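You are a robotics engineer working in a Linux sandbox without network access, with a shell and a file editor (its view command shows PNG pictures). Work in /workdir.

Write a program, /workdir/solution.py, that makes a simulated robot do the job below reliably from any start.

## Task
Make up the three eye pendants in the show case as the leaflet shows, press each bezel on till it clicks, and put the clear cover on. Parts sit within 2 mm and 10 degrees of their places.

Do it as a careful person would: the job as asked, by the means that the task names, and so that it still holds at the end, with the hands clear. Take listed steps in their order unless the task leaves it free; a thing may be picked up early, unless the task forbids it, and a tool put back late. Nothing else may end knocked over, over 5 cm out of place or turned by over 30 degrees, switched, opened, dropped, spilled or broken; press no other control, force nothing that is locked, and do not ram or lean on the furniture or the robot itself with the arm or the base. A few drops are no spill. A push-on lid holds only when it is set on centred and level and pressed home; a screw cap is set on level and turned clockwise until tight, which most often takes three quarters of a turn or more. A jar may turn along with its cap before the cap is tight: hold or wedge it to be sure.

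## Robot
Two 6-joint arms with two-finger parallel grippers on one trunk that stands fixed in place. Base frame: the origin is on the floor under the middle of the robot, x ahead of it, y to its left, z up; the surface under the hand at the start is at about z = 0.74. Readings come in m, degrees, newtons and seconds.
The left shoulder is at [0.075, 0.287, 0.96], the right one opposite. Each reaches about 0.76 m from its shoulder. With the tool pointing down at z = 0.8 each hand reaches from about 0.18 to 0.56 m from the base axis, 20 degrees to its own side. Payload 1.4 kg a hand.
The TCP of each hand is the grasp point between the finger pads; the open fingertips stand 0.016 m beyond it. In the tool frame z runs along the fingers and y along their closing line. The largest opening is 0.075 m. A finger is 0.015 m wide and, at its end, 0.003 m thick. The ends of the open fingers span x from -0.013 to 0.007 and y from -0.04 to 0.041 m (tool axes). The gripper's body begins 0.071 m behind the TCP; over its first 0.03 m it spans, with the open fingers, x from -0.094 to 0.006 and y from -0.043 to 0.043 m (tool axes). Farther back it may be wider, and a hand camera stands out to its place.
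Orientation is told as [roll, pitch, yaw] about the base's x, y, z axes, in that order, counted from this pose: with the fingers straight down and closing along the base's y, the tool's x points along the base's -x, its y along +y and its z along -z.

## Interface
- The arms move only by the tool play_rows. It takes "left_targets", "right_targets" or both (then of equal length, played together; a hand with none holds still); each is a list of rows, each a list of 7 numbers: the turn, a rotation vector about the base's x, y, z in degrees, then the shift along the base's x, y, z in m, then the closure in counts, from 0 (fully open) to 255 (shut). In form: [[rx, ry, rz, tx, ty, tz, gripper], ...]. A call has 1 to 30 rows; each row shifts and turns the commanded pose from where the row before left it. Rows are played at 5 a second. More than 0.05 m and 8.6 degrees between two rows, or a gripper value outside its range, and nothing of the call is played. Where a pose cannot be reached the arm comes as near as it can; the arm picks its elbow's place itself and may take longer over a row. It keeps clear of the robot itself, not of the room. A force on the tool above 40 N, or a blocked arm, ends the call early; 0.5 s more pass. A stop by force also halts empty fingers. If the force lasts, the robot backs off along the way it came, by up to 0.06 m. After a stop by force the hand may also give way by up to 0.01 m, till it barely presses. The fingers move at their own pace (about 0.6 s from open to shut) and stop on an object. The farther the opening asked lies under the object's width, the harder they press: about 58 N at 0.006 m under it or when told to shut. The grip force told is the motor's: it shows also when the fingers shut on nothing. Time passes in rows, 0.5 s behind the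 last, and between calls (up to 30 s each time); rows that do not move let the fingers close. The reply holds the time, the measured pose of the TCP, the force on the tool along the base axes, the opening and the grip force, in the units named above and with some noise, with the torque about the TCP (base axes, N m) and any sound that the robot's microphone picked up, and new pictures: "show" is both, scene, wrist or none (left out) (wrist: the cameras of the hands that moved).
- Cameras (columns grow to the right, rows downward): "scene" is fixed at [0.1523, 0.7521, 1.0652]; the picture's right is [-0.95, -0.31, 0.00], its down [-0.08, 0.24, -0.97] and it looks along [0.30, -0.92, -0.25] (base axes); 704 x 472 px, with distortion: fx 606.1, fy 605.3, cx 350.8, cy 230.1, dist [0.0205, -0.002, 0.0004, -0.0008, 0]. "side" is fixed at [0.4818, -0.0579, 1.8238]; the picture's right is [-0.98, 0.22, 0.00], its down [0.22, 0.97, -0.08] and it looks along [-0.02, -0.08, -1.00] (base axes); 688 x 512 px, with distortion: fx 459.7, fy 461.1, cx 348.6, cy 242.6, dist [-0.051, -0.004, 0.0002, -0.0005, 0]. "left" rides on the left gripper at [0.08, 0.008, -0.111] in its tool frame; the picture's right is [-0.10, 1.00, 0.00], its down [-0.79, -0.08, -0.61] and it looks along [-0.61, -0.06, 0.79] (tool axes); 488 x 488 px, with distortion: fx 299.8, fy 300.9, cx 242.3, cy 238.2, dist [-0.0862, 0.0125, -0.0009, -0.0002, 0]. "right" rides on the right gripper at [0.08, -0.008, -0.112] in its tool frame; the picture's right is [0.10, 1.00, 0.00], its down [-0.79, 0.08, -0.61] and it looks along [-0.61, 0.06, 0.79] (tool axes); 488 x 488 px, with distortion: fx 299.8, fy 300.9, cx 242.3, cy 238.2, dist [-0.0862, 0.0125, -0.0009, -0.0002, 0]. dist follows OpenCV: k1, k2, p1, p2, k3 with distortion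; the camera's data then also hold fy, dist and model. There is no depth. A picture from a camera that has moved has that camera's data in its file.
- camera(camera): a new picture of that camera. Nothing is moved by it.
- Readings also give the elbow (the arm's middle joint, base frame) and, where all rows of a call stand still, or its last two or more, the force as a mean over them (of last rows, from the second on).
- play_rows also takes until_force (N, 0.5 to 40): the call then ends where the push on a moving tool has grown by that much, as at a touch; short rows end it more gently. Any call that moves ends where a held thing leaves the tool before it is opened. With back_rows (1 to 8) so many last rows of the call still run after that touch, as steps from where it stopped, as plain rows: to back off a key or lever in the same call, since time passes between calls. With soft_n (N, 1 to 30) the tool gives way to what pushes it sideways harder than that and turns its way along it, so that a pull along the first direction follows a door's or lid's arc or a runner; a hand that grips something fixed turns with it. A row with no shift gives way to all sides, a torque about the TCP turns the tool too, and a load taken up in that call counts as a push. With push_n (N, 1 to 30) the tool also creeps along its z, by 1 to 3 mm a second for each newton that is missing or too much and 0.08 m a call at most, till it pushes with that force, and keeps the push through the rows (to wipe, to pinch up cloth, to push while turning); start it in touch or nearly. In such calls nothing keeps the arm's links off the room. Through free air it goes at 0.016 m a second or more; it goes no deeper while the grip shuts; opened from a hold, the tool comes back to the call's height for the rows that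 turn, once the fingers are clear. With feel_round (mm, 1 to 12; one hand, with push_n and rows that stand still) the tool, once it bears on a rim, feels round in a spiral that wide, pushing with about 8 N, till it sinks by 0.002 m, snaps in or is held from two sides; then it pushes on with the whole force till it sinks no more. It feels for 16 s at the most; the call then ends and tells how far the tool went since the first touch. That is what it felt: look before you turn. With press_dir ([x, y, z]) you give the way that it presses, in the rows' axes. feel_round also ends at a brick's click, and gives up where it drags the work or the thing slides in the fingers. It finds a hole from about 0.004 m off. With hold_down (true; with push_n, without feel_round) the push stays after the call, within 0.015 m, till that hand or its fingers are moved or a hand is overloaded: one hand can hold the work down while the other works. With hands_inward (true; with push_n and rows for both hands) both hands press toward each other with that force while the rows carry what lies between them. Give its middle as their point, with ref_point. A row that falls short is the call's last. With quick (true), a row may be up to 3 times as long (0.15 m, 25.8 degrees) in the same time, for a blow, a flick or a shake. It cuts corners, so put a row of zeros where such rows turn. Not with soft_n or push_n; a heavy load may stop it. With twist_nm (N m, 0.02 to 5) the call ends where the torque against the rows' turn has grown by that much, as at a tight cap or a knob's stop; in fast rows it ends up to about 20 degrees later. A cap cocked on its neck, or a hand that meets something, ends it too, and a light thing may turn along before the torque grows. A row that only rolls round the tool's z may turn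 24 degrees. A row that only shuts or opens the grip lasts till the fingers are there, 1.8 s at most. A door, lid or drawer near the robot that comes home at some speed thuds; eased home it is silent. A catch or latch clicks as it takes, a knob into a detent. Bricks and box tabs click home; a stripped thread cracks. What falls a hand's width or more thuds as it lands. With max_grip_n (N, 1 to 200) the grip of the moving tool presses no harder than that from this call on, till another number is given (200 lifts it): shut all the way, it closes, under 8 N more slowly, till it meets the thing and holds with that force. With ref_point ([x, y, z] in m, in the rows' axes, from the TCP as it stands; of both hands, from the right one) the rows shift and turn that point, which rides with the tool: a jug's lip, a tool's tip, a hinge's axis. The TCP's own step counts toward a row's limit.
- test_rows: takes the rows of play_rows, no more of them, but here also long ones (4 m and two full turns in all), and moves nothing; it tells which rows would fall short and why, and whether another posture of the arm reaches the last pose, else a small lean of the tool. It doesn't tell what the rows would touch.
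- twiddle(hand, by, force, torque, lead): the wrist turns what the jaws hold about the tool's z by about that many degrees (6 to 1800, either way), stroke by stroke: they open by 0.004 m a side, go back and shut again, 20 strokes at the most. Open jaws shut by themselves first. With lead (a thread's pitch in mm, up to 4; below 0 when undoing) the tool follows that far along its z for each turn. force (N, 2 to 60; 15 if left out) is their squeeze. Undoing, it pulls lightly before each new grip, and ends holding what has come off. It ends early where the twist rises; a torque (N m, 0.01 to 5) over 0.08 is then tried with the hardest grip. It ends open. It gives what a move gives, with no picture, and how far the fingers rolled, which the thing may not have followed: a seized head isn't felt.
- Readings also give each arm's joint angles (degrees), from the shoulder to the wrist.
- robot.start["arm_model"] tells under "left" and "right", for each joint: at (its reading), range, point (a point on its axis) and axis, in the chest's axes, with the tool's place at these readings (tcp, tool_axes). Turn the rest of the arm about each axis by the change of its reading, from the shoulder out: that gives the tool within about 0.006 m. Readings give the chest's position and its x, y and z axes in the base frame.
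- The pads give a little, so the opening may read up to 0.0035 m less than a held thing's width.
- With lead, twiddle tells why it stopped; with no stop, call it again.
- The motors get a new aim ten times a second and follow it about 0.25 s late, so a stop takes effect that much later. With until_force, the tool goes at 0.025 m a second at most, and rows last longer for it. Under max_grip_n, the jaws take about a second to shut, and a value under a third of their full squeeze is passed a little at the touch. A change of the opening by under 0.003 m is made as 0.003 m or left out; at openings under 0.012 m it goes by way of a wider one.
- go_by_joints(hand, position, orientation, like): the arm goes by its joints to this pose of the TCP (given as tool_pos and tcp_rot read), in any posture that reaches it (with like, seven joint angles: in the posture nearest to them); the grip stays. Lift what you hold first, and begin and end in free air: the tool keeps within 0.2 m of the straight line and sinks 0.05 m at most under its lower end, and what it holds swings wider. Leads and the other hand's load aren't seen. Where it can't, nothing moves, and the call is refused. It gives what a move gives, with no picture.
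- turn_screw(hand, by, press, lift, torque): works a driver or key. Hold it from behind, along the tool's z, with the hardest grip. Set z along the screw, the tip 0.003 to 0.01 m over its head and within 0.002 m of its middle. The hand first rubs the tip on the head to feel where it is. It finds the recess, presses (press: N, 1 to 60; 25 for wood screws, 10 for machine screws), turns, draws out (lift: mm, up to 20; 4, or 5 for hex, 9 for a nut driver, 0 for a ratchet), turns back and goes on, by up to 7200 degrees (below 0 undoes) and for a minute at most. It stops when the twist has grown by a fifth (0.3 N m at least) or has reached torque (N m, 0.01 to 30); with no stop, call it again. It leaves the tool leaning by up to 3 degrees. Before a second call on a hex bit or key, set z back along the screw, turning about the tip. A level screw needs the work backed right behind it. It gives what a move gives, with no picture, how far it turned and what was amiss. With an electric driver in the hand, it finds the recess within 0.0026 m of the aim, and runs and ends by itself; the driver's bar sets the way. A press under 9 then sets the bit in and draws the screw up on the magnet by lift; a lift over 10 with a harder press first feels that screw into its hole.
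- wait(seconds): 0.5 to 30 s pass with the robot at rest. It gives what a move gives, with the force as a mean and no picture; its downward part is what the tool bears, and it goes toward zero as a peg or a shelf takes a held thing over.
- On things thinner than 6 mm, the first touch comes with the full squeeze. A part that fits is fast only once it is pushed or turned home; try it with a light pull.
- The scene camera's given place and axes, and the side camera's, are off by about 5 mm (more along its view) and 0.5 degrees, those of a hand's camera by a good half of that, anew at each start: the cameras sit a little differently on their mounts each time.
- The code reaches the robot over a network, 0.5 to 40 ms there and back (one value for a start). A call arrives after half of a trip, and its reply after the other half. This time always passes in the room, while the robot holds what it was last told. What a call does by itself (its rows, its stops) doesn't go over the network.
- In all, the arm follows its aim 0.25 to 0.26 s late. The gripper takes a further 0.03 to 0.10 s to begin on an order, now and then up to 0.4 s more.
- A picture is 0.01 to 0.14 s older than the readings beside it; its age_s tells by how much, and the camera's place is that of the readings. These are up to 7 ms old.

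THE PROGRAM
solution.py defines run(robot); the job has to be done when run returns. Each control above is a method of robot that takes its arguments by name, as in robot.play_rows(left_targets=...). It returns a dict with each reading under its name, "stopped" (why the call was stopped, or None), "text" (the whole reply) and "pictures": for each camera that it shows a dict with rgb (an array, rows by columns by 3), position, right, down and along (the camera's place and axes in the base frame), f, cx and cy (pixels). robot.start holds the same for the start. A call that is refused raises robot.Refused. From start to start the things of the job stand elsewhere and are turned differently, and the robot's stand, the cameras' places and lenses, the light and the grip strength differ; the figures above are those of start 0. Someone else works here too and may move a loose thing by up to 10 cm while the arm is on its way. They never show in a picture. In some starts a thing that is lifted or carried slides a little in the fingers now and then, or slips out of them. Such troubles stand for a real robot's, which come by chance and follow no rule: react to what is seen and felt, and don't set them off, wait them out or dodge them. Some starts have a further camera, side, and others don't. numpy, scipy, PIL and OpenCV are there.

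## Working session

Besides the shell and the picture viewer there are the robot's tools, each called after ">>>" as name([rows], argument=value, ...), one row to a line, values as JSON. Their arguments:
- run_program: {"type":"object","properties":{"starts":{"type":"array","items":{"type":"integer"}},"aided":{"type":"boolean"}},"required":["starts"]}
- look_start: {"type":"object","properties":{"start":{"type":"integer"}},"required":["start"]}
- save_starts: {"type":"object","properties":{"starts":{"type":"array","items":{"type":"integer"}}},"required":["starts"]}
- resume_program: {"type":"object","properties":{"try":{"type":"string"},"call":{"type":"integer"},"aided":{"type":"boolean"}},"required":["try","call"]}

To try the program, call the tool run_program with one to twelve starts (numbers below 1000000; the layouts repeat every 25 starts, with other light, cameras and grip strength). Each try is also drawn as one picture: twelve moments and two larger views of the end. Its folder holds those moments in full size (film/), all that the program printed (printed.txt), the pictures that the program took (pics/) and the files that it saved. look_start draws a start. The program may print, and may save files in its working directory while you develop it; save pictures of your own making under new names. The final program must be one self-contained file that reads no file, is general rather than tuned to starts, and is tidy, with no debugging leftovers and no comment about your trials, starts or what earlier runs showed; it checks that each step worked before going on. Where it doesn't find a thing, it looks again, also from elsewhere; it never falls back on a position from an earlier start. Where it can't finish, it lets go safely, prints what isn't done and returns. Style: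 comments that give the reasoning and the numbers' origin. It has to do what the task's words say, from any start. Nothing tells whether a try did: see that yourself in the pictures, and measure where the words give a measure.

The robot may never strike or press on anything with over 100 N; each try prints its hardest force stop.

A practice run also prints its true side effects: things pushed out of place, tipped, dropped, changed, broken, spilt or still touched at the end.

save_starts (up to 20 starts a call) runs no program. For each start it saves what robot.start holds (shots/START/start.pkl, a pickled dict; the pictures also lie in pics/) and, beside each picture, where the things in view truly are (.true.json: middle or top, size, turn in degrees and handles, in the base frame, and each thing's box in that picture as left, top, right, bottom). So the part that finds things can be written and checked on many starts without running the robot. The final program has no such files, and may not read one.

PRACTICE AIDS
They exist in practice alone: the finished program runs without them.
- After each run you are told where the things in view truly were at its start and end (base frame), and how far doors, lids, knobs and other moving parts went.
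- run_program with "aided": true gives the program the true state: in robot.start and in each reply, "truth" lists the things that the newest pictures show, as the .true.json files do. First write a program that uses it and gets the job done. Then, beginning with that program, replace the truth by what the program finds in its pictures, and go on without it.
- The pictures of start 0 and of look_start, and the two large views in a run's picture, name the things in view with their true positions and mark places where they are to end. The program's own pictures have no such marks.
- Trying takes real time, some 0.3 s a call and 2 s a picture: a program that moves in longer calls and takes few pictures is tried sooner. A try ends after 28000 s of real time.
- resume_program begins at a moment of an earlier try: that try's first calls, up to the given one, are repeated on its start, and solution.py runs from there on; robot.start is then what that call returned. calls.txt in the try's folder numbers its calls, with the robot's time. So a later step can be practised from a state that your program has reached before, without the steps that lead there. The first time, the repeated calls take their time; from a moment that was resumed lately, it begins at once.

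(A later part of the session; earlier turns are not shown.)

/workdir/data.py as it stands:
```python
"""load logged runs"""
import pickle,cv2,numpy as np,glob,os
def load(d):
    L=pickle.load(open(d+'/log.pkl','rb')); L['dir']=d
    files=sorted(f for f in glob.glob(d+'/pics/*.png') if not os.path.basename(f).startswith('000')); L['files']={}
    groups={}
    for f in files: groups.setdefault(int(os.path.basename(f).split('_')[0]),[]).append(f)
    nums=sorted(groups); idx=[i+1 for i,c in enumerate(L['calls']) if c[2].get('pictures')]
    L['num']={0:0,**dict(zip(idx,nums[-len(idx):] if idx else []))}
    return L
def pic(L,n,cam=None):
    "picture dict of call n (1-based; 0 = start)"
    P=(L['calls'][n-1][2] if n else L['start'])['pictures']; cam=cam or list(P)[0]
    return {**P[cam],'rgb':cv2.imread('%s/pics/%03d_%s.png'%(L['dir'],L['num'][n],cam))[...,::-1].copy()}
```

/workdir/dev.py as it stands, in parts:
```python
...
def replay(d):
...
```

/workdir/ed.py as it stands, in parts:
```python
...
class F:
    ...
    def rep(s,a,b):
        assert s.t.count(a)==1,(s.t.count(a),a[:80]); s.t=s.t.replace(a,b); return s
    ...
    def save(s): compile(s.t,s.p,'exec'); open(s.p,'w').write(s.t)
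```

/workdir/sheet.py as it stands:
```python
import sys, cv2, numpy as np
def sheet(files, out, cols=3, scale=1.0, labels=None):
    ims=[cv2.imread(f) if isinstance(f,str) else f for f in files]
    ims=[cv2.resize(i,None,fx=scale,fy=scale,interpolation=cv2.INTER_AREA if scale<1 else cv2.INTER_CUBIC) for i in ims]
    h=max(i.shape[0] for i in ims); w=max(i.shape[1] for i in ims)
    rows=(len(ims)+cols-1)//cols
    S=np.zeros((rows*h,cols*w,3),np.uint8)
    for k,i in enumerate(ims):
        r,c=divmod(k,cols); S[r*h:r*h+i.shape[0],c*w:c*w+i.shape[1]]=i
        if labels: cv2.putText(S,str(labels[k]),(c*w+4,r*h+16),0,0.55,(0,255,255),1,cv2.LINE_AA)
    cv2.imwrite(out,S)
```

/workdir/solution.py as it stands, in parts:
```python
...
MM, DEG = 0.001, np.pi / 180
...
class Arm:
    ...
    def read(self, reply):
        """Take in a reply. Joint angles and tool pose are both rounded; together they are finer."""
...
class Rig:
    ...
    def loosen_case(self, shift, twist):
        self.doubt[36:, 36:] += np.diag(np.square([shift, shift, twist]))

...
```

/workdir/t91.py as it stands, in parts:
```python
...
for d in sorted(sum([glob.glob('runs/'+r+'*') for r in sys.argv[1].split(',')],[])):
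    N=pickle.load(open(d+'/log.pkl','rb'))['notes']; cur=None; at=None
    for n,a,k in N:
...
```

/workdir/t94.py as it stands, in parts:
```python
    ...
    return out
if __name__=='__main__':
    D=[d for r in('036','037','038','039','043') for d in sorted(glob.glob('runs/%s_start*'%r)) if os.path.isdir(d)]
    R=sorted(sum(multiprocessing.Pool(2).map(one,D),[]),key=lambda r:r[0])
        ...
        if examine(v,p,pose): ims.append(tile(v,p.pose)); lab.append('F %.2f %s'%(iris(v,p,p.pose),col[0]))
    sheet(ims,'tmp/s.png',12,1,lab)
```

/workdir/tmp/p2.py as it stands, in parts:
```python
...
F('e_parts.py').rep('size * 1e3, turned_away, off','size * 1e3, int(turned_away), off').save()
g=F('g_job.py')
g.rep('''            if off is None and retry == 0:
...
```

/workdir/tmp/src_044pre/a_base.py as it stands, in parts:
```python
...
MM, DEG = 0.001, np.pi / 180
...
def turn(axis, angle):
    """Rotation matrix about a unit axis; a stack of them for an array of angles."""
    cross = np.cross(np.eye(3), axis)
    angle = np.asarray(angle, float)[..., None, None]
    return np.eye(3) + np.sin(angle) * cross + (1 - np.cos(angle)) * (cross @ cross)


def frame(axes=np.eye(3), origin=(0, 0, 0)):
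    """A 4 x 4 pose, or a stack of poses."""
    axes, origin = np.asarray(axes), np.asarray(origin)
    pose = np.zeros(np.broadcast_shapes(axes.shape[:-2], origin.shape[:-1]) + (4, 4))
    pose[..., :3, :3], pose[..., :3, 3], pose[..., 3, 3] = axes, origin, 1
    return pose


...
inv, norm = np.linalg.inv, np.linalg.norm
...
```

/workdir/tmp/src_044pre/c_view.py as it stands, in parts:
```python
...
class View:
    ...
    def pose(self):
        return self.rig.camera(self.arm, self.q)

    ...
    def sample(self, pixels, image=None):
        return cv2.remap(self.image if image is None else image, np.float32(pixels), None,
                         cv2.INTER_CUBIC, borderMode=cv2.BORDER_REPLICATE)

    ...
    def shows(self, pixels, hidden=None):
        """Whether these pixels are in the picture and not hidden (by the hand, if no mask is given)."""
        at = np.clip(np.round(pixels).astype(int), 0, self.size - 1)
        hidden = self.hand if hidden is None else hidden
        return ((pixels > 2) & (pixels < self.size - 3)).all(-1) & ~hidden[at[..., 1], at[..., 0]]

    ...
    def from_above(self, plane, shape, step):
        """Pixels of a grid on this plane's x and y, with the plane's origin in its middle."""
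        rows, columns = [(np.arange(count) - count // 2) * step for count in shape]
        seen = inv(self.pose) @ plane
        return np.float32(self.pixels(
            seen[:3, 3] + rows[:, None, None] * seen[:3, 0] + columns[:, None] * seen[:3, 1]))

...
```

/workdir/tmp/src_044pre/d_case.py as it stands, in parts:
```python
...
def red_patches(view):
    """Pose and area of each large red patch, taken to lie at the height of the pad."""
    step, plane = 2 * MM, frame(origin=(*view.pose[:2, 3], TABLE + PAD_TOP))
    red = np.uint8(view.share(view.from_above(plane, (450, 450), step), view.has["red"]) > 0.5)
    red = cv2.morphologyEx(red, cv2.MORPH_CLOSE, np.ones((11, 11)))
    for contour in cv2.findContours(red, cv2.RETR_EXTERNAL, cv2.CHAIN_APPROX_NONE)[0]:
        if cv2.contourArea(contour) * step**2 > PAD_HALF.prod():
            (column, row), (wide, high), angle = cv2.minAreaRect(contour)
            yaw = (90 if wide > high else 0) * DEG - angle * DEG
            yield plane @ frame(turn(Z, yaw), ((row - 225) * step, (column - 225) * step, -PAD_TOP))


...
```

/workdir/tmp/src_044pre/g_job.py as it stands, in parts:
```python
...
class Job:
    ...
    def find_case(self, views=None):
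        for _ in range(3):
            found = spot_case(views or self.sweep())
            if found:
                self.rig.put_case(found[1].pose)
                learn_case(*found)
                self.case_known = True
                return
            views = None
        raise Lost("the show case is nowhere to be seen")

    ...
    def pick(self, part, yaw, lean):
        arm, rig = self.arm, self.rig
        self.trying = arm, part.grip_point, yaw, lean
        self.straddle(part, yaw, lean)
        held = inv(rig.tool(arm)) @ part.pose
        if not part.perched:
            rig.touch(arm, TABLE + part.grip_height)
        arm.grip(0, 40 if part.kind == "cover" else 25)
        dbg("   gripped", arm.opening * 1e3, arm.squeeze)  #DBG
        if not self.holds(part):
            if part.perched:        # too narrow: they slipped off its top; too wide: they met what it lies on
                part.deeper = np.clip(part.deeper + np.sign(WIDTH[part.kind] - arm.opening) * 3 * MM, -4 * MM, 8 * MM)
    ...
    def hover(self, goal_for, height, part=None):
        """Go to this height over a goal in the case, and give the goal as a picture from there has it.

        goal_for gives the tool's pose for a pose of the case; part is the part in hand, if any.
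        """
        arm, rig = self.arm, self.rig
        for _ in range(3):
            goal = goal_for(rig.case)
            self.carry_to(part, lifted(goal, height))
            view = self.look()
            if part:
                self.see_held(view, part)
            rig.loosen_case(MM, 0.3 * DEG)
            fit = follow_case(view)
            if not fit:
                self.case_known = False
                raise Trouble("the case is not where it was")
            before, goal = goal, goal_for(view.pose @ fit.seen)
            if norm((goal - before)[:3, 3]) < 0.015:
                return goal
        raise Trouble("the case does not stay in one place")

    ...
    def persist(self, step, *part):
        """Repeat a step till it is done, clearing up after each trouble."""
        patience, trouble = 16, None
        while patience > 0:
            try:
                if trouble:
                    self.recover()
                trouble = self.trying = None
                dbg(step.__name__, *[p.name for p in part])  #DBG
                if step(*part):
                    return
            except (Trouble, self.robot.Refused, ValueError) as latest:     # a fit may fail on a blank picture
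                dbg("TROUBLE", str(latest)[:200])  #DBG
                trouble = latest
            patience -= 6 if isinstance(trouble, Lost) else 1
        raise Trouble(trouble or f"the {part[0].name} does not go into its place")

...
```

```bash
cd /workdir && cat src/f_plan.py; sed -n 232,313p src/c_view.py
```

```text
# ---------------------------------------------------------------- planning a move

YAWS, LEANS = np.arange(0, 360, 10) * DEG, np.arange(5, 56, 5) * DEG
# Places where a part may be put down between two moves: both arms reach the middle ones.
SPOTS = np.array([(x, y, TABLE) for x in np.arange(0.30, 0.57, 0.0375) for y in np.arange(-0.44, 0.45, 0.04)])


def grip_pose(yaw, lean, point):
    """Tool pose with the fingertips level with this point, and the pads' middles just above it."""
    axes = hand_axes(yaw, lean)
    ahead = 4.3 * MM * np.maximum(np.cos(2 * np.asarray(lean)), 0)[..., None] * level(yaw)
    return frame(axes, point - ahead - axes @ TIP)


def wider(arm, part, yaw):
    """How much farther than usual the jaws have to open round a part at this yaw.

    The shoulder lowers them on an arc, which is steep only far out; they have to pass the part's top by 4.5 mm.
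    """
    out = part.grip_point - SHOULDER * [1, arm.side, 1]
    slant = np.abs(out[2] / (norm(out[:2]) - LINKS[0, 0]) * np.sin(yaw - heading(out)))
    return np.maximum(0, 2 * (part.radius + slant * (part.height - part.grip_height) + 4.5 * MM) - part.opening)


def postures(rig, arm, poses):
    """Joint readings for a stack of tool poses, and which of them the arm can take."""
    exact = solve_joints(arm.side, poses)
    q = exact - rig.error(arm, arm.q)
    camera, wrist = [poses[..., 0, :3] @ point + poses[..., 0, 3] for point in ([0.09, 0, -0.111], -LINKS[5])]
    least, greatest = span(poses)
    # The limits for the camera, the wrist and the elbow are where test_rows finds the trunk too near.
    return q, (in_range(q) & (exact[..., 2] > LOWEST[2]) & (least > arm.lane[0]) & (greatest < arm.lane[1])
               & (camera > 0.198) & (wrist > 0.205) & (q[..., 2] < 156 * DEG))


def wall_foot(view):
    """How clearly the view shows the foot of a wall on the right, and its y.

    It is a dark line with the bluer table on the robot's side.
    """
    step, size, middle = 2 * MM, 200, -0.57
    pixels = view.from_above(frame(origin=(0.45, middle, TABLE)), (size, size), step)
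    colour, shown = np.log(np.maximum(view.sample(pixels), 0.01)), view.shows(pixels)
    light, blueness, shown = colour.mean(-1), colour[..., 2] - colour[..., 0], shown[:, :-12] & shown[:, 12:]
    line = np.minimum(light[:, :-12], light[:, 12:]) - light[:, 6:-6] + blueness[:, 12:] - blueness[:, :-12]
    line = np.ma.median(np.ma.masked_where(~shown, line), 0).filled(0) * (shown.sum(0) > 30)
    return line.max(), middle + (line.argmax() + 6 - size // 2) * step


def view_posture(rig, arm, point, swing=0, lean=0, clearance=0.08):
    """A posture that shows the point clear of the fingers, from close by and about this swing and lean."""
    swings, leans, distances = [grid.ravel() for grid in np.meshgrid(
        np.arange(-60, 61, 10) * DEG, np.arange(-15, 51, 5) * DEG, np.arange(0.16, 0.5, 0.02))]
    axes = hand_axes(heading(point - SHOULDER * [1, arm.side, 1]) + swings, leans)
    # 16 degrees off the tool's z is half way between the fingertips and the picture's edge.
    in_tool = rig.mount(arm)[:3, 3] + np.outer(distances, turn(Y, -16 * DEG) @ Z)
    poses = frame(axes, point - np.einsum("nij,nj->ni", axes, in_tool))
    q, able = postures(rig, arm, poses)
    able &= poses[:, 2, 3] > TABLE + TIP[2] + clearance
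    cost = (((swings - swing) / (20 * DEG)) ** 2 + ((leans - lean) / (10 * DEG)) ** 2 + 40 * distances
            + (np.maximum(0, 46 - q[:, 2] / DEG) / 6) ** 2)
    if not able.any():
        raise Trouble(f"the {arm.name} camera cannot get a look there")
    return np.clip(rig.joints(arm, poses[np.argmin(np.where(able, cost, np.inf))]), LOWEST, HIGHEST)


class Planner:
    """Chooses grips by what the arms reach and what stands on the table."""
    STEP, SHAPE, PLANE = 3 * MM, (280, 520), frame(origin=(0.5, 0, TABLE + 3 * MM))

    def __init__(self, rig, arms, parts):
        self.rig, self.arms, self.parts = rig, arms, parts
        self.bare = np.zeros(self.SHAPE, bool)      # where bare table has been seen
        self.failures = []                          # (arm, point, yaw, lean) of grips that went wrong
        self.heights = self.clutter = None

    def cells(self, points):
        at = np.round((points[..., :2] - self.PLANE[:2, 3]) / self.STEP).astype(int) + np.array(self.SHAPE) // 2
        return np.clip(at, 0, np.array(self.SHAPE) - 1)

    def patch(self, points):
        """The cells under the hull of these points."""
        hull = cv2.convexHull(np.int32(self.cells(points)[:, ::-1]))
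        return cv2.fillConvexPoly(np.zeros(self.SHAPE, np.uint8), hull, 1) > 0

    def see(self, view, round_part=None):
        """Add the bare table that a view shows. Round the given part it overrules earlier views."""
        pixels = view.from_above(self.PLANE, self.SHAPE, self.STEP)
        if round_part:
            self.bare &= ~(self.patch(round_part.pose[:3, 3] + 0.06 * level(ROUND)) & view.shows(pixels))
        self.bare |= view.share(pixels, view.has["table"]) > 0.6

    def draw(self, handled):
        """Map the heights of everything but the handled part and what lies beneath it in its seat."""
        self.clutter = cv2.morphologyEx(np.uint8(~self.bare), cv2.MORPH_OPEN, np.ones((2, 2))) > 0
        margin, case = 3 * MM, self.rig.case
        things = [carry(case, box_corners(BASE_HALF + margin, 0, BASE_TOP - MM)),
                  carry(case, box_corners(PAD_HALF + margin, 0, PAD_TOP))]
        for part in self.parts:
            pose = case @ part.home if part.seated else part.pose
            if pose is None or part.seated and (part.home[0, 3] == handled.home[0, 3] or handled.kind == "cover"):
                continue
            if part is handled:
                self.clutter &= ~self.patch(carry(pose, part.shape(6 * MM)))
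                if part.kind == "back":
                    self.clutter &= ~self.patch(carry(pose, LUG + 9 * MM * level(ROUND)))
                if part.kind == "cover":
                    self.clutter &= ~self.patch(carry(pose, box_corners(COVER_HALF, 0, 0)))
                continue
            things.append(carry(pose, part.shape(margin)))
            if part.kind == "cover":
                things.append(carry(pose, box_corners(COVER_HALF + 2 * margin, 0, COVER_TOP)))
        # What is not known is at least as high as the drying board.
        self.heights = self.clutter * 8 * MM
        for points in things:
            self.heights = np.maximum(self.heights, self.patch(points) * (points[:, 2].max() - TABLE))

    def costs(self, arm, points, opening):
        """For each point, yaw and lean, the cost of setting the fingertips there; infinite if it can't be."""
        yaws, leans = np.meshgrid(YAWS, LEANS, indexing="ij")
        points = np.reshape(points, (-1, 1, 1, 3))
        poses = grip_pose(yaws, leans, points)
        q, able = postures(self.rig, arm, poses)
        elbow, pitch, tilt, roll = np.moveaxis(q[..., 2:], -1, 0) / DEG
        # A stretched elbow and a leaning hand are less exact; the limits leave room to correct.
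        cost = ((np.maximum(0, 65 - elbow) / 20) ** 2 + (np.maximum(0, 48 - elbow) / 5) ** 2
                + (leans / (30 * DEG)) ** 2 + (roll / 80) ** 2 + (tilt / 30) ** 2)
        able &= (np.abs(roll) < 100) & (pitch < 76)
        outline = hand_outline(opening)
        hand = np.einsum("nij,pj->npi", poses[able][:, :3, :3], outline) + poses[able][:, None, :3, 3]
        rows, columns = np.moveaxis(self.cells(hand), -1, 0)
        above = hand[..., 2] - TABLE - 0.04 * norm(outline - TIP * [1, 0, 1], axis=1) * (outline[:, 2] < 0.01)
        depth = np.maximum(self.heights[rows, columns] - above - 0.1 * MM, 0) / MM
        fingers = outline[:, 0] < 0.01
        # A fingertip that lands on something does no harm and is noticed; the camera must touch nothing.
        # Unknown things may be as high as the clay horns, 40 mm.
        cost[able] += (np.minimum(3 * depth.max(1), 9) + 4 * (depth > 0).sum(1) ** 0.5
                       + np.where(depth[:, ~fingers].any(1), np.inf, 0)
                       + 3 * (self.clutter[rows, columns] & (above < 0.045))[:, ~fingers].any(1))
        for other, point, yaw, lean in self.failures:
            if other is arm:
                near = norm(points[..., :2] - point[:2], axis=-1) < 0.025
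                cost += 6 * near * np.exp(-(wrap(yaws - yaw) / (30 * DEG)) ** 2 - ((leans - lean) / (20 * DEG)) ** 2)
        return np.where(able, cost, np.inf)

    def touch(self, part, point, opening, busy, own=0):
        """The best (arm, yaw, lean) to touch a part in the case. Changing from the busy arm costs a little."""
        self.draw(part)
        # Fingertips that lean by over 40 degrees slip off what they press on.
        own = own + (np.maximum(0, LEANS / DEG - 30) / 3) ** 2
        costs = np.array([self.costs(arm, point, opening)[0] + own + 0.7 * (arm is not busy) for arm in self.arms])
        arm, yaw, lean = np.unravel_index(costs.argmin(), costs.shape)
        if not np.isfinite(costs.min()):
            raise Trouble(f"no arm reaches the {part.name} in the case")
        return self.arms[arm], YAWS[yaw], LEANS[lean]

    def grip_costs(self, part, facing):
        """What the part itself adds, for each yaw and lean, while its x has this heading."""
        cost = np.zeros((len(YAWS), len(LEANS)))
        if part.kind == "back":         # a finger must not meet the lug
            cost[np.abs(np.sin(YAWS - facing)) < np.sin(42 * DEG)] = np.inf
        if part.name == "silver back":  # seen at a flat angle it mirrors the table, and its outline is lost
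            cost[:, LEANS > 42 * DEG] = np.inf
        if part.kind == "eye":          # a finger that leans much gets less of the low rim
            cost += np.maximum(0, LEANS / DEG - 30) / 5
        return cost

    def room(self, part):
        """For each spot and heading of the part, whether the table is free there."""
        footprint = (square(0.1, 0.01) * (*(COVER_HALF + 0.012) / 0.1, 0) if part.kind == "cover"
                     else np.vstack([level(ROUND) * radius for radius in (0.008, 0.018, 0.028, 0.038)]))
        rows, columns = np.moveaxis(self.cells(SPOTS[:, None, None] + footprint @ turn(Z, YAWS).mT), -1, 0)
        return ~self.heights[rows, columns].any(-1) & (SPOTS[:, 1:2] > self.arms[1].lane[0] + 0.1)

    def move(self, part, seat):
        """The next move that takes the part toward this seat, or just to a free spot if seat is None.

        It gives (arm, yaw at the pick, lean, yaw at the end, spot or None for the seat), or None if no
        hand can take the part. The hand keeps its lean, so that the part stays level, and turns about
        the upright. Where one move doesn't do, the first leaves the part where a second will.
        """
        self.draw(part)
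        count, opening, facing = len(YAWS), part.opening, heading(part.pose[:3, 0])
        ahead = (np.arange(count)[:, None] + np.arange(count)) % count      # [turn, yaw] -> yaw after it
        own = self.grip_costs(part, facing)
        if part.perched:        # close along the line that it is tilted about
            own += (30 * (level(YAWS + np.pi / 2) @ part.pose[:3, 2]) ** 2 * 4)[:, None]
        height = max(part.grip_point[2] + 2 * MM, TABLE) if part.perched else TABLE + part.grip_height
        picks = [self.costs(arm, (*part.grip_point[:2], height), opening)[0] + own
                 + (wider(arm, part, YAWS)[:, None] / (8 * MM)) ** 2 for arm in self.arms]
        turns, total = np.zeros(count), np.full(1, np.inf)
        if seat is not None:
            period = {"back": 2 * np.pi, "cover": np.pi}.get(part.kind, 10 * DEG)
            turns[np.abs(wrap(YAWS - heading(seat[:3, 0]) + facing, period)) > 5.01 * DEG] = np.inf
            ends = [self.costs(arm, carry(seat, part.grip_height * Z), opening - 4 * MM)[0] for arm in self.arms]
            if part.kind == "cover":        # a camera that skims the cover's top cannot tell its heading
                ends = [end + np.maximum(0, LEANS / DEG - 30) / 2 for end in ends]
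            total = np.array([pick + end[ahead] + turns[:, None, None] for pick, end in zip(picks, ends)])
            if part.perched or part.vague:
                total[:] = np.inf
        best = total.min()
        if best > 7:
            room = np.roll(self.room(part), -round(facing / YAWS[1]), 1)      # [spot, turn]
            spots, room = SPOTS[room.any(1)], room[room.any(1)]
            stops = [self.costs(arm, spots + part.grip_height * Z, opening) for arm in self.arms]
            later = np.zeros(room.shape)
            if seat is not None:
                for first in range(count):
                    rest = np.nonzero(np.isfinite(np.roll(turns, -first)))[0]
                    end = [end[ahead[rest]].min(0) + self.grip_costs(part, facing + YAWS[first]) for end in ends]
                    later[:, first] = np.min([(stop + e).min((1, 2)) for stop, e in zip(stops, end)], 0)
            # Where no second move would do, a third may; it has most choice from the table's middle.
            later = np.minimum(later, 40 + 30 * norm(spots[:, :2] - (0.4, 0), axis=1)[:, None])
            later += np.where(room, 3 + 3 * norm(spots - part.pose[:3, 3], axis=1)[:, None], np.inf)
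            staged = np.array([np.float32(pick) + np.float32(stop)[:, ahead] + np.float32(later)[..., None, None]
                               for pick, stop in zip(picks, stops)])
            if staged.size and staged.min() < best:
                arm, spot, change, yaw, lean = np.unravel_index(staged.argmin(), staged.shape)
                dbg("   plan", best, "staged", staged.min(), "pick", picks[arm][yaw, lean], "later", later[spot, change])  #DBG
                return self.arms[arm], YAWS[yaw], LEANS[lean], YAWS[ahead[change, yaw]], spots[spot]
        if not np.isfinite(best):
            return None
        arm, change, yaw, lean = np.unravel_index(total.argmin(), total.shape)
        dbg("   plan", best, "pick", picks[arm][yaw, lean])  #DBG
        return self.arms[arm], YAWS[yaw], LEANS[lean], YAWS[ahead[change, yaw]], None

    def refuge(self, arm, part, lean, facing):
        """The best (yaw, lean, spot) to put down a part held at this lean. facing is its heading for a yaw of 0."""
        self.draw(part)
        room = np.roll(self.room(part), -round(facing / YAWS[1]), 1)
        costs = (self.costs(arm, SPOTS + part.grip_height * Z, part.opening) + ((LEANS - lean) / (2 * DEG)) ** 2
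                 + np.where(room, 10 * norm(SPOTS - self.rig.tool(arm)[:3, 3], axis=1)[:, None], np.inf)[..., None])
        if not np.isfinite(costs.min()):
            raise Trouble(f"there is no free spot for the {part.name}")
        spot, yaw, lean = np.unravel_index(costs.argmin(), costs.shape)
        return YAWS[yaw], LEANS[lean], SPOTS[spot]

    def stretch(self, part):
        """For a part beyond every grip: (arm, tool pose, pull) to draw it nearer with the shut fingers.

        Rolled on its side the hand can lean much farther before its camera meets the table.
        """
        self.draw(part)
        arm = min(self.arms, key=lambda arm: norm(part.pose[:3, 3] - SHOULDER * [1, arm.side, 1]))
        out = heading(part.pose[:3, 3] - SHOULDER * [1, arm.side, 1])
        pulls = -0.075 * level(out + np.array([0, 20, -20, 40, -40]) * DEG)
        track = part.shape(4 * MM) + part.pose[:3, 3]
        pull = min(pulls, key=lambda pull: (self.heights[self.patch(np.vstack([track, track + pull]))] > 0).sum() // 20)
        # The tips hook into a back or a bezel, and as far behind an eye's smooth dome as they get; on the
        # cover they stay short of the knob.
        beyond = np.array({"cover": [-20], "eye": [6, 9, 12]}.get(part.kind, [3])) * MM
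        swings, leans, rolls, beyond = [grid.ravel() for grid in np.meshgrid(
            np.arange(-20, 21, 10) * DEG, np.arange(20, 66, 2.5) * DEG, np.arange(-90, 91, 15) * DEG, beyond)]
        axes = hand_axes(out + swings, leans) @ turn(Z, rolls)
        top = part.pose[:3, 3] + (COVER_TOP if part.kind == "cover" else 6 * MM) * Z
        poses = frame(axes, top + np.outer(beyond, level(out)) - axes @ (TIP[2] * Z))
        outline = np.vstack([hand_outline(0), box_corners((0.05, 0.043), -0.101, -0.071) - 0.044 * X])
        outline = outline[outline[:, 2] < -0.015]
        clearance = np.inf
        for share in (0, 0.5, 1):
            hand = np.einsum("nij,pj->npi", axes, outline) + poses[:, None, :3, 3] + share * pull
            rows, columns = np.moveaxis(self.cells(hand), -1, 0)
            clearance = np.minimum(clearance, (hand[..., 2] - TABLE - self.heights[rows, columns]).min(1))
        q, able = postures(self.rig, arm, poses)
        merit = ((np.minimum(clearance, 0.02) + 3 * beyond) / MM + np.minimum(q[:, 2] / DEG, 45)
                 - np.abs(rolls) / DEG / 30)
        merit[~able | (clearance < 3 * MM)] = -np.inf
        if not np.isfinite(merit.max()):
            raise Trouble(f"the {part.name} is out of reach")
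        dbg("   stretch", *(np.array([swings, leans, rolls])[:, merit.argmax()] / DEG), clearance[merit.argmax()] * 1e3, beyond[merit.argmax()] * 1e3, q[merit.argmax()] / DEG)  #DBG
        return arm, poses[merit.argmax()], pull
        prior = inv(doubt + 1e-12 * np.eye(6))
        for reach in reaches:
            points, lines, colours = edges(inv(seen)[:3, 3])
            pixels = view.pixels(carry(seen, points))
            motion = (view.pixels(carry(seen, points + 1e-5 * np.eye(3)[:, None])) - pixels) / 1e-5
            along = np.einsum("kni,nk->ni", motion, lines)
            normals = along[:, ::-1] * [-1, 1] / (norm(along, axis=1)[:, None] + 1e-12)
            hits, strength = view.find_edges(pixels, normals, colours, reach)
            sight = view.shows(pixels, hidden)
            used = sight & view.shows(hits, hidden) & (strength > faint)
            across = np.einsum("kni,ni->nk", motion, normals)
            slope = np.hstack([np.cross(points, across), across])
            miss = offset = ((hits - pixels) * normals).sum(1)
            strayed = prior @ twist_of(inv(start) @ seen)
            for _ in range(5):
                weight = used / (1 + (miss / (0.25 * reach)) ** 2) / self.NOISE**2
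                self.info = slope.T @ (slope * weight[:, None])
                step = np.linalg.solve(self.info + prior, slope.T @ (weight * offset) - strayed)
                miss = offset - slope @ step
            seen = seen @ small(step)
        self.pose, self.seen = camera @ seen, seen
        self.count = sight.sum()
        self.share = (used & (np.abs(miss) < 0.8)).sum() / max(self.count, 1)
        self.trace = pixels, used, miss, sight  #DBG


def spread(tilt, twist, across, up):
    """Covariance of a pose whose z stands upright."""
    return np.diag(np.square([tilt, tilt, twist, across, across, up]))


def outline(circles, angles, eye, side):
    """Points and directions of the outline that circles (radius, height) round z have from eye.

    side is 1 for the outline of a body and -1 for that of a hole through it.
    """
    circles, out = np.asarray(circles), level(angles)
    points = out[:, None] * circles[:, :1] + Z * circles[:, 1:]
    rays = points - eye
    best = np.argmax(side * np.arctan2((rays * out[:, None]).sum(-1), -rays[..., 2]), 1)
    return points[np.arange(len(angles)), best], level(angles + np.pi / 2)


def box_sides(half, counts):
    """Points along a level rectangle, their lines' directions and the outward normals."""
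    parts = []
    for k, out in enumerate(level(np.arange(4) * np.pi / 2)):
        line = np.cross(Z, out)
        offsets = np.linspace(-1, 1, counts[1 - k % 2]) * (half[1 - k % 2] - 0.004)
        points = out * half[k % 2] + np.outer(offsets, line)
        parts.append(np.stack(np.broadcast_arrays(points, line, out)))
    return np.concatenate(parts, 1)


def box_corners(half, low, high):
    return np.array([(x * half[0], y * half[1], z) for x in (-1, 1) for y in (-1, 1) for z in (low, high)])


def find_fingertips(rig, arm, views):
    """Correct the camera's mount by the open fingertips, which are dark in every view."""
    brightest = np.percentile([view.image.mean(2) for view in views], 70, axis=0).astype(np.float32)
    # The corner that shows stands 2.4 mm short of where the finger touches.
    tips = TIP - 2.4 * MM * Z + np.outer([-1, 1], Y) * (views[0].opening / 2 + 1.5 * MM)

    def expected():
        return views[0].pixels(carry(inv(rig.mount(arm)), tips))

    found = []
    for corner in expected() - 35:
        grid = np.stack(np.meshgrid(*np.arange(280)[None] / 4 + corner[:, None]), -1)
        patch = views[0].sample(grid, brightest)
        dark = patch < (np.percentile(patch, 2) + np.median(patch[:40])) / 2
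        _, labels = cv2.connectedComponents(dark.astype(np.uint8))
        if not dark[-1].any():
            raise Trouble(f"the {arm.name} camera does not show the fingertips")
        rows, columns = np.nonzero(labels == np.argmax(np.bincount(labels[-1][dark[-1]])))
        found.append(corner + np.array([columns[rows < rows.min() + 10].mean(), rows.min()]) / 4)
    rig.learn(lambda: (expected() - found).ravel(), np.eye(4) * 0.3**2)
    for view in views:
        view.hand = view.hand_mask()
```

```bash
cd /workdir && cat > t95.py <<'E'
"rectified leaflets, one per layout"
from dev import *
import multiprocessing,re
def one(d):
    L,rig,views=replay(d); T=[t for c in L['calls'] for t in c[2].get('truth',[]) if t['name']=='leaflet']
    if not T: return None
    t=T[0]; R=turn(Z,t['yaw']*DEG); c=np.array(t['centre']); up=R@np.array([0,.155,.265]); up/=norm(up); right=R@X
    plane=frame(np.array([-up,right,np.cross(-up,right)]).T,c); best=[]
    for v in views:
        if v.n>140: break
        px=v.from_above(plane,(32,44),.01); sh=v.shows(px).mean()
        dist=norm(v.pose[:3,3]-c); best.append((sh**2/dist,v.n,v,v.from_above(plane,(230,310),.0014)))
        best=sorted(best,key=lambda b:-b[0])[:1]
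    _,n,v,px=best[0]; im=v.sample(px)[...,::-1]; return np.uint8(255*np.clip(im/np.percentile(im,97),0,1)**.9)
if __name__=='__main__':
    D={}
    for r in('024','025','028','029','032','036','037'):
        for d in sorted(glob.glob('runs/%s_start*'%r)):
            if os.path.isdir(d) and os.path.exists(d+'/log.pkl'): D[int(d.split('start')[1])%25]=d
    K=sorted(D); R=multiprocessing.Pool(2).map(one,[D[k] for k in K]); print(K,[r is None for r in R])
    sheet([r for r in R if r is not None],'tmp/s.png',5,1,[str(k) for k,r in zip(K,R) if r is not None])
E
time python t95.py
```

```text
[0, 1, 2, 3, 4, 5, 6, 7, 8, 9, 10, 11, 12, 13, 14, 15, 16, 17, 18, 19, 20, 21, 22, 23, 24] [False, False, False, False, False, False, False, False, False, False, False, False, False, False, False, False, False, False, False, False, False, False, False, False, False]
real	0m40.344s
user	1m11.395s
sys	0m3.180s
```

View /workdir/tmp/s.png

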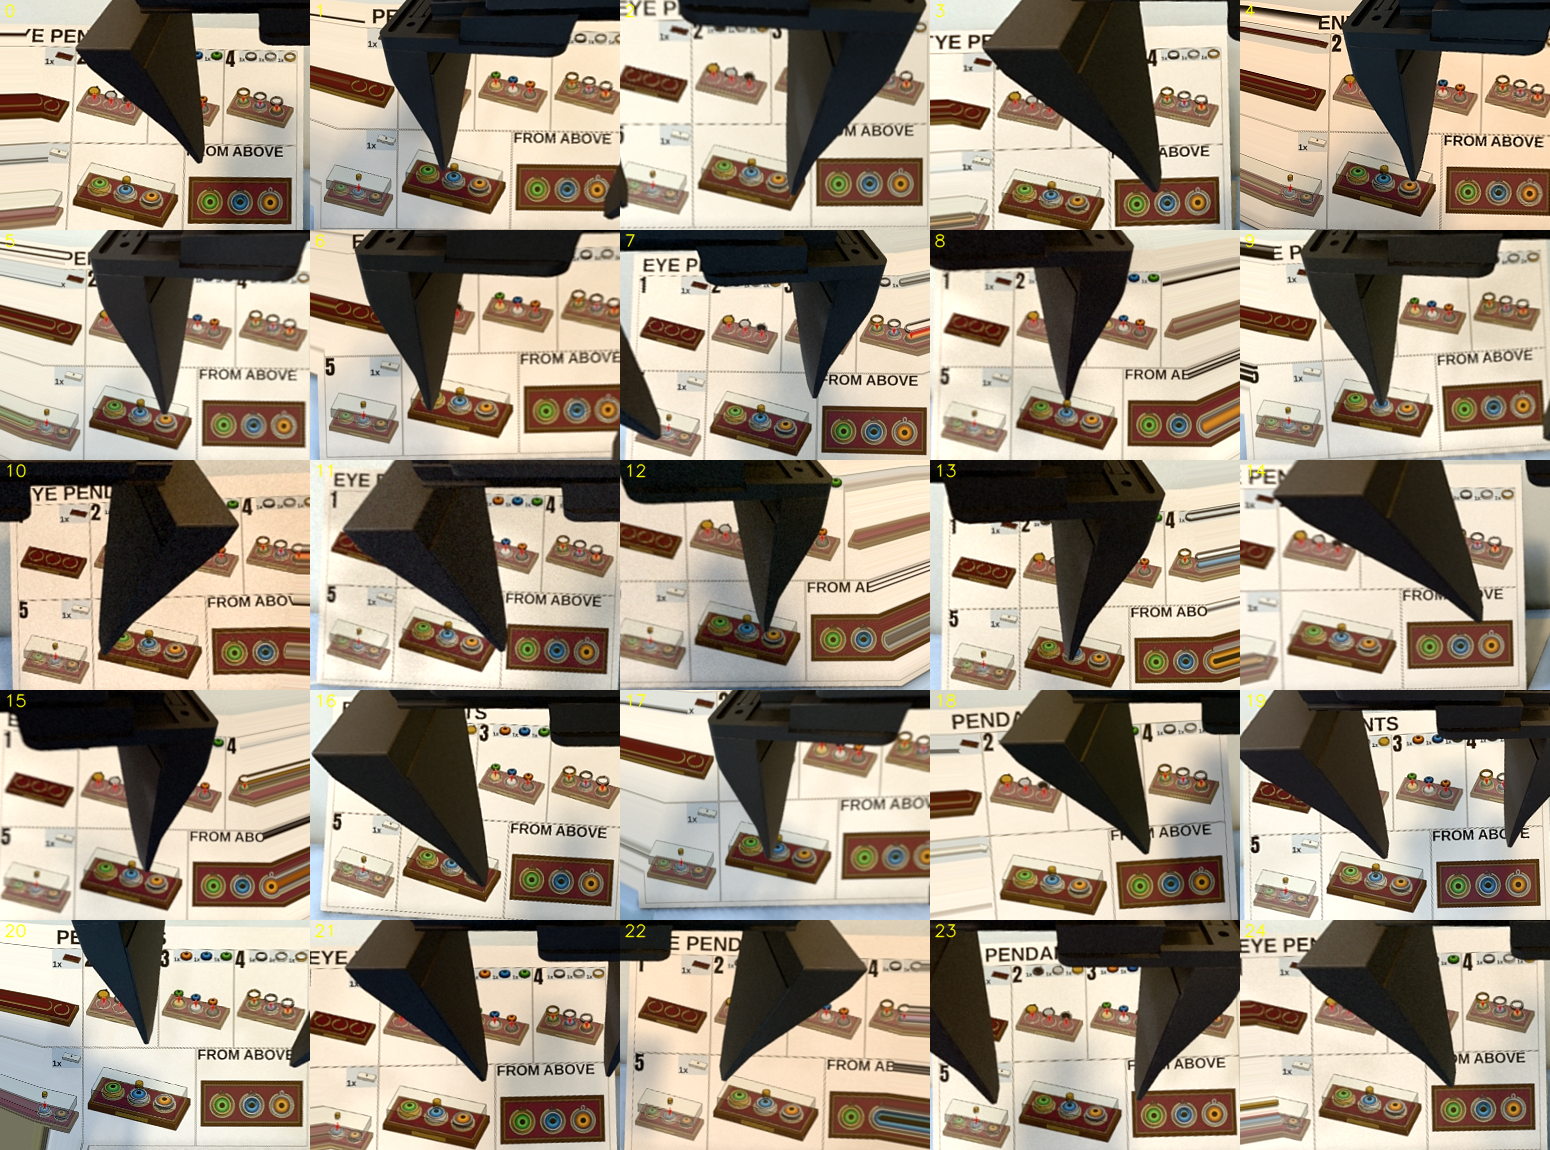

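```bash
cd /workdir && python - <<'E'
from ed import F
F('g_job.py').rep('''                trouble = latest
''','''                print(f"Set back: {str(latest)[:200]}.")
                trouble = latest
''').save()
E
python build.py final && cat > lint.py <<'E'
import ast,re,collections
s=open('solution.py').read(); t=ast.parse(s)
print(len(s.splitlines()),'lines; long:',[i+1 for i,l in enumerate(s.splitlines()) if len(l)>120],'dbg:',re.findall('(?i)dbg|truth|open\(|pickle',s))
loads=collections.Counter(n.id for n in ast.walk(t) if isinstance(n,ast.Name) and isinstance(n.ctx,ast.Load))
attrs=collections.Counter(n.attr for n in ast.walk(t) if isinstance(n,ast.Attribute) and isinstance(n.ctx,ast.Load))
for n in ast.walk(t):
    if isinstance(n,(ast.FunctionDef,ast.ClassDef)) and not loads[n.name] and not attrs[n.name] and not n.name.startswith('__'): print('unused def',n.name)
    if isinstance(n,ast.Attribute) and isinstance(n.ctx,ast.Store) and not attrs[n.attr]: print('unused attr',n.attr,n.lineno)
    if isinstance(n,ast.FunctionDef):
        ld={m.id for m in ast.walk(n) if isinstance(m,ast.Name) and isinstance(m.ctx,ast.Load)}
        for m in ast.walk(n):
            if isinstance(m,ast.Name) and isinstance(m.ctx,ast.Store) and m.id not in ld and m.id!='_': print('unused local',n.name,m.id,m.lineno)
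        for a in n.args.args:
            if a.arg not in ld and a.arg!='self': print('unused arg',n.name,a.arg)
for n in t.body:
    if isinstance(n,ast.Assign):
        for m in ast.walk(n):
            if isinstance(m,ast.Name) and isinstance(m.ctx,ast.Store) and not loads[m.id]: print('unused global',m.id)
import builtins
stores={n.id for n in ast.walk(t) if isinstance(n,ast.Name) and isinstance(n.ctx,ast.Store)}|{n.name for n in ast.walk(t) if isinstance(n,(ast.FunctionDef,ast.ClassDef,ast.ExceptHandler))}|{n.arg for n in ast.walk(t) if isinstance(n,ast.arg)}|{(a.asname or a.name) for n in ast.walk(t) if isinstance(n,(ast.Import,ast.ImportFrom)) for a in n.names}
print('undefined',[k for k in loads if k not in stores and not hasattr(builtins,k)])
E
python lint.py; grep -n -i -E 'trial|\btry\b.*#|#.*\b(run|runs|start|starts|tried|earlier|layout)\b' solution.py
```

```text
2092 lines; long: [] dbg: []
unused arg floor_shift part
unused def run
unused local hover arm 1774
undefined []
74:# Link lengths and ranges are those of robot.start["arm_model"].
1642:                # So small a turn would be lost in the friction, unless the joints take a run at it./workdir/lint.py:3: SyntaxWarning: invalid escape sequence '\('
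  print(len(s.splitlines()),'lines; long:',[i+1 for i,l in enumerate(s.splitlines()) if len(l)>120],'dbg:',re.findall('(?i)dbg|truth|open\(|pickle',s))
```

```bash
cd /workdir && python - <<'E'
from ed import F
F('g_job.py').rep('''print(f"Set back: {str(latest)[:200]}.")''','''print(f"Trying again, because {latest}.")''').rep('''        arm, rig = self.arm, self.rig
        for _ in range(3):
            goal = goal_for(rig.case)''','''        for _ in range(3):
            goal = goal_for(self.rig.case)''').rep('''            rig.loosen_case(MM, 0.3 * DEG)''','''            self.rig.loosen_case(MM, 0.3 * DEG)''').save()
F('d_case.py').rep('"""Pose and area of each large red patch','"""The pose of each large red patch').save()
E
python build.py final && python -W ignore lint.py && rm -rf tmp/src_044 && cp -r src tmp/src_044 && cp solution.py tmp/final_044.py
```

```text
2091 lines; long: [] dbg: []
unused arg floor_shift part
unused def run
undefined []
```

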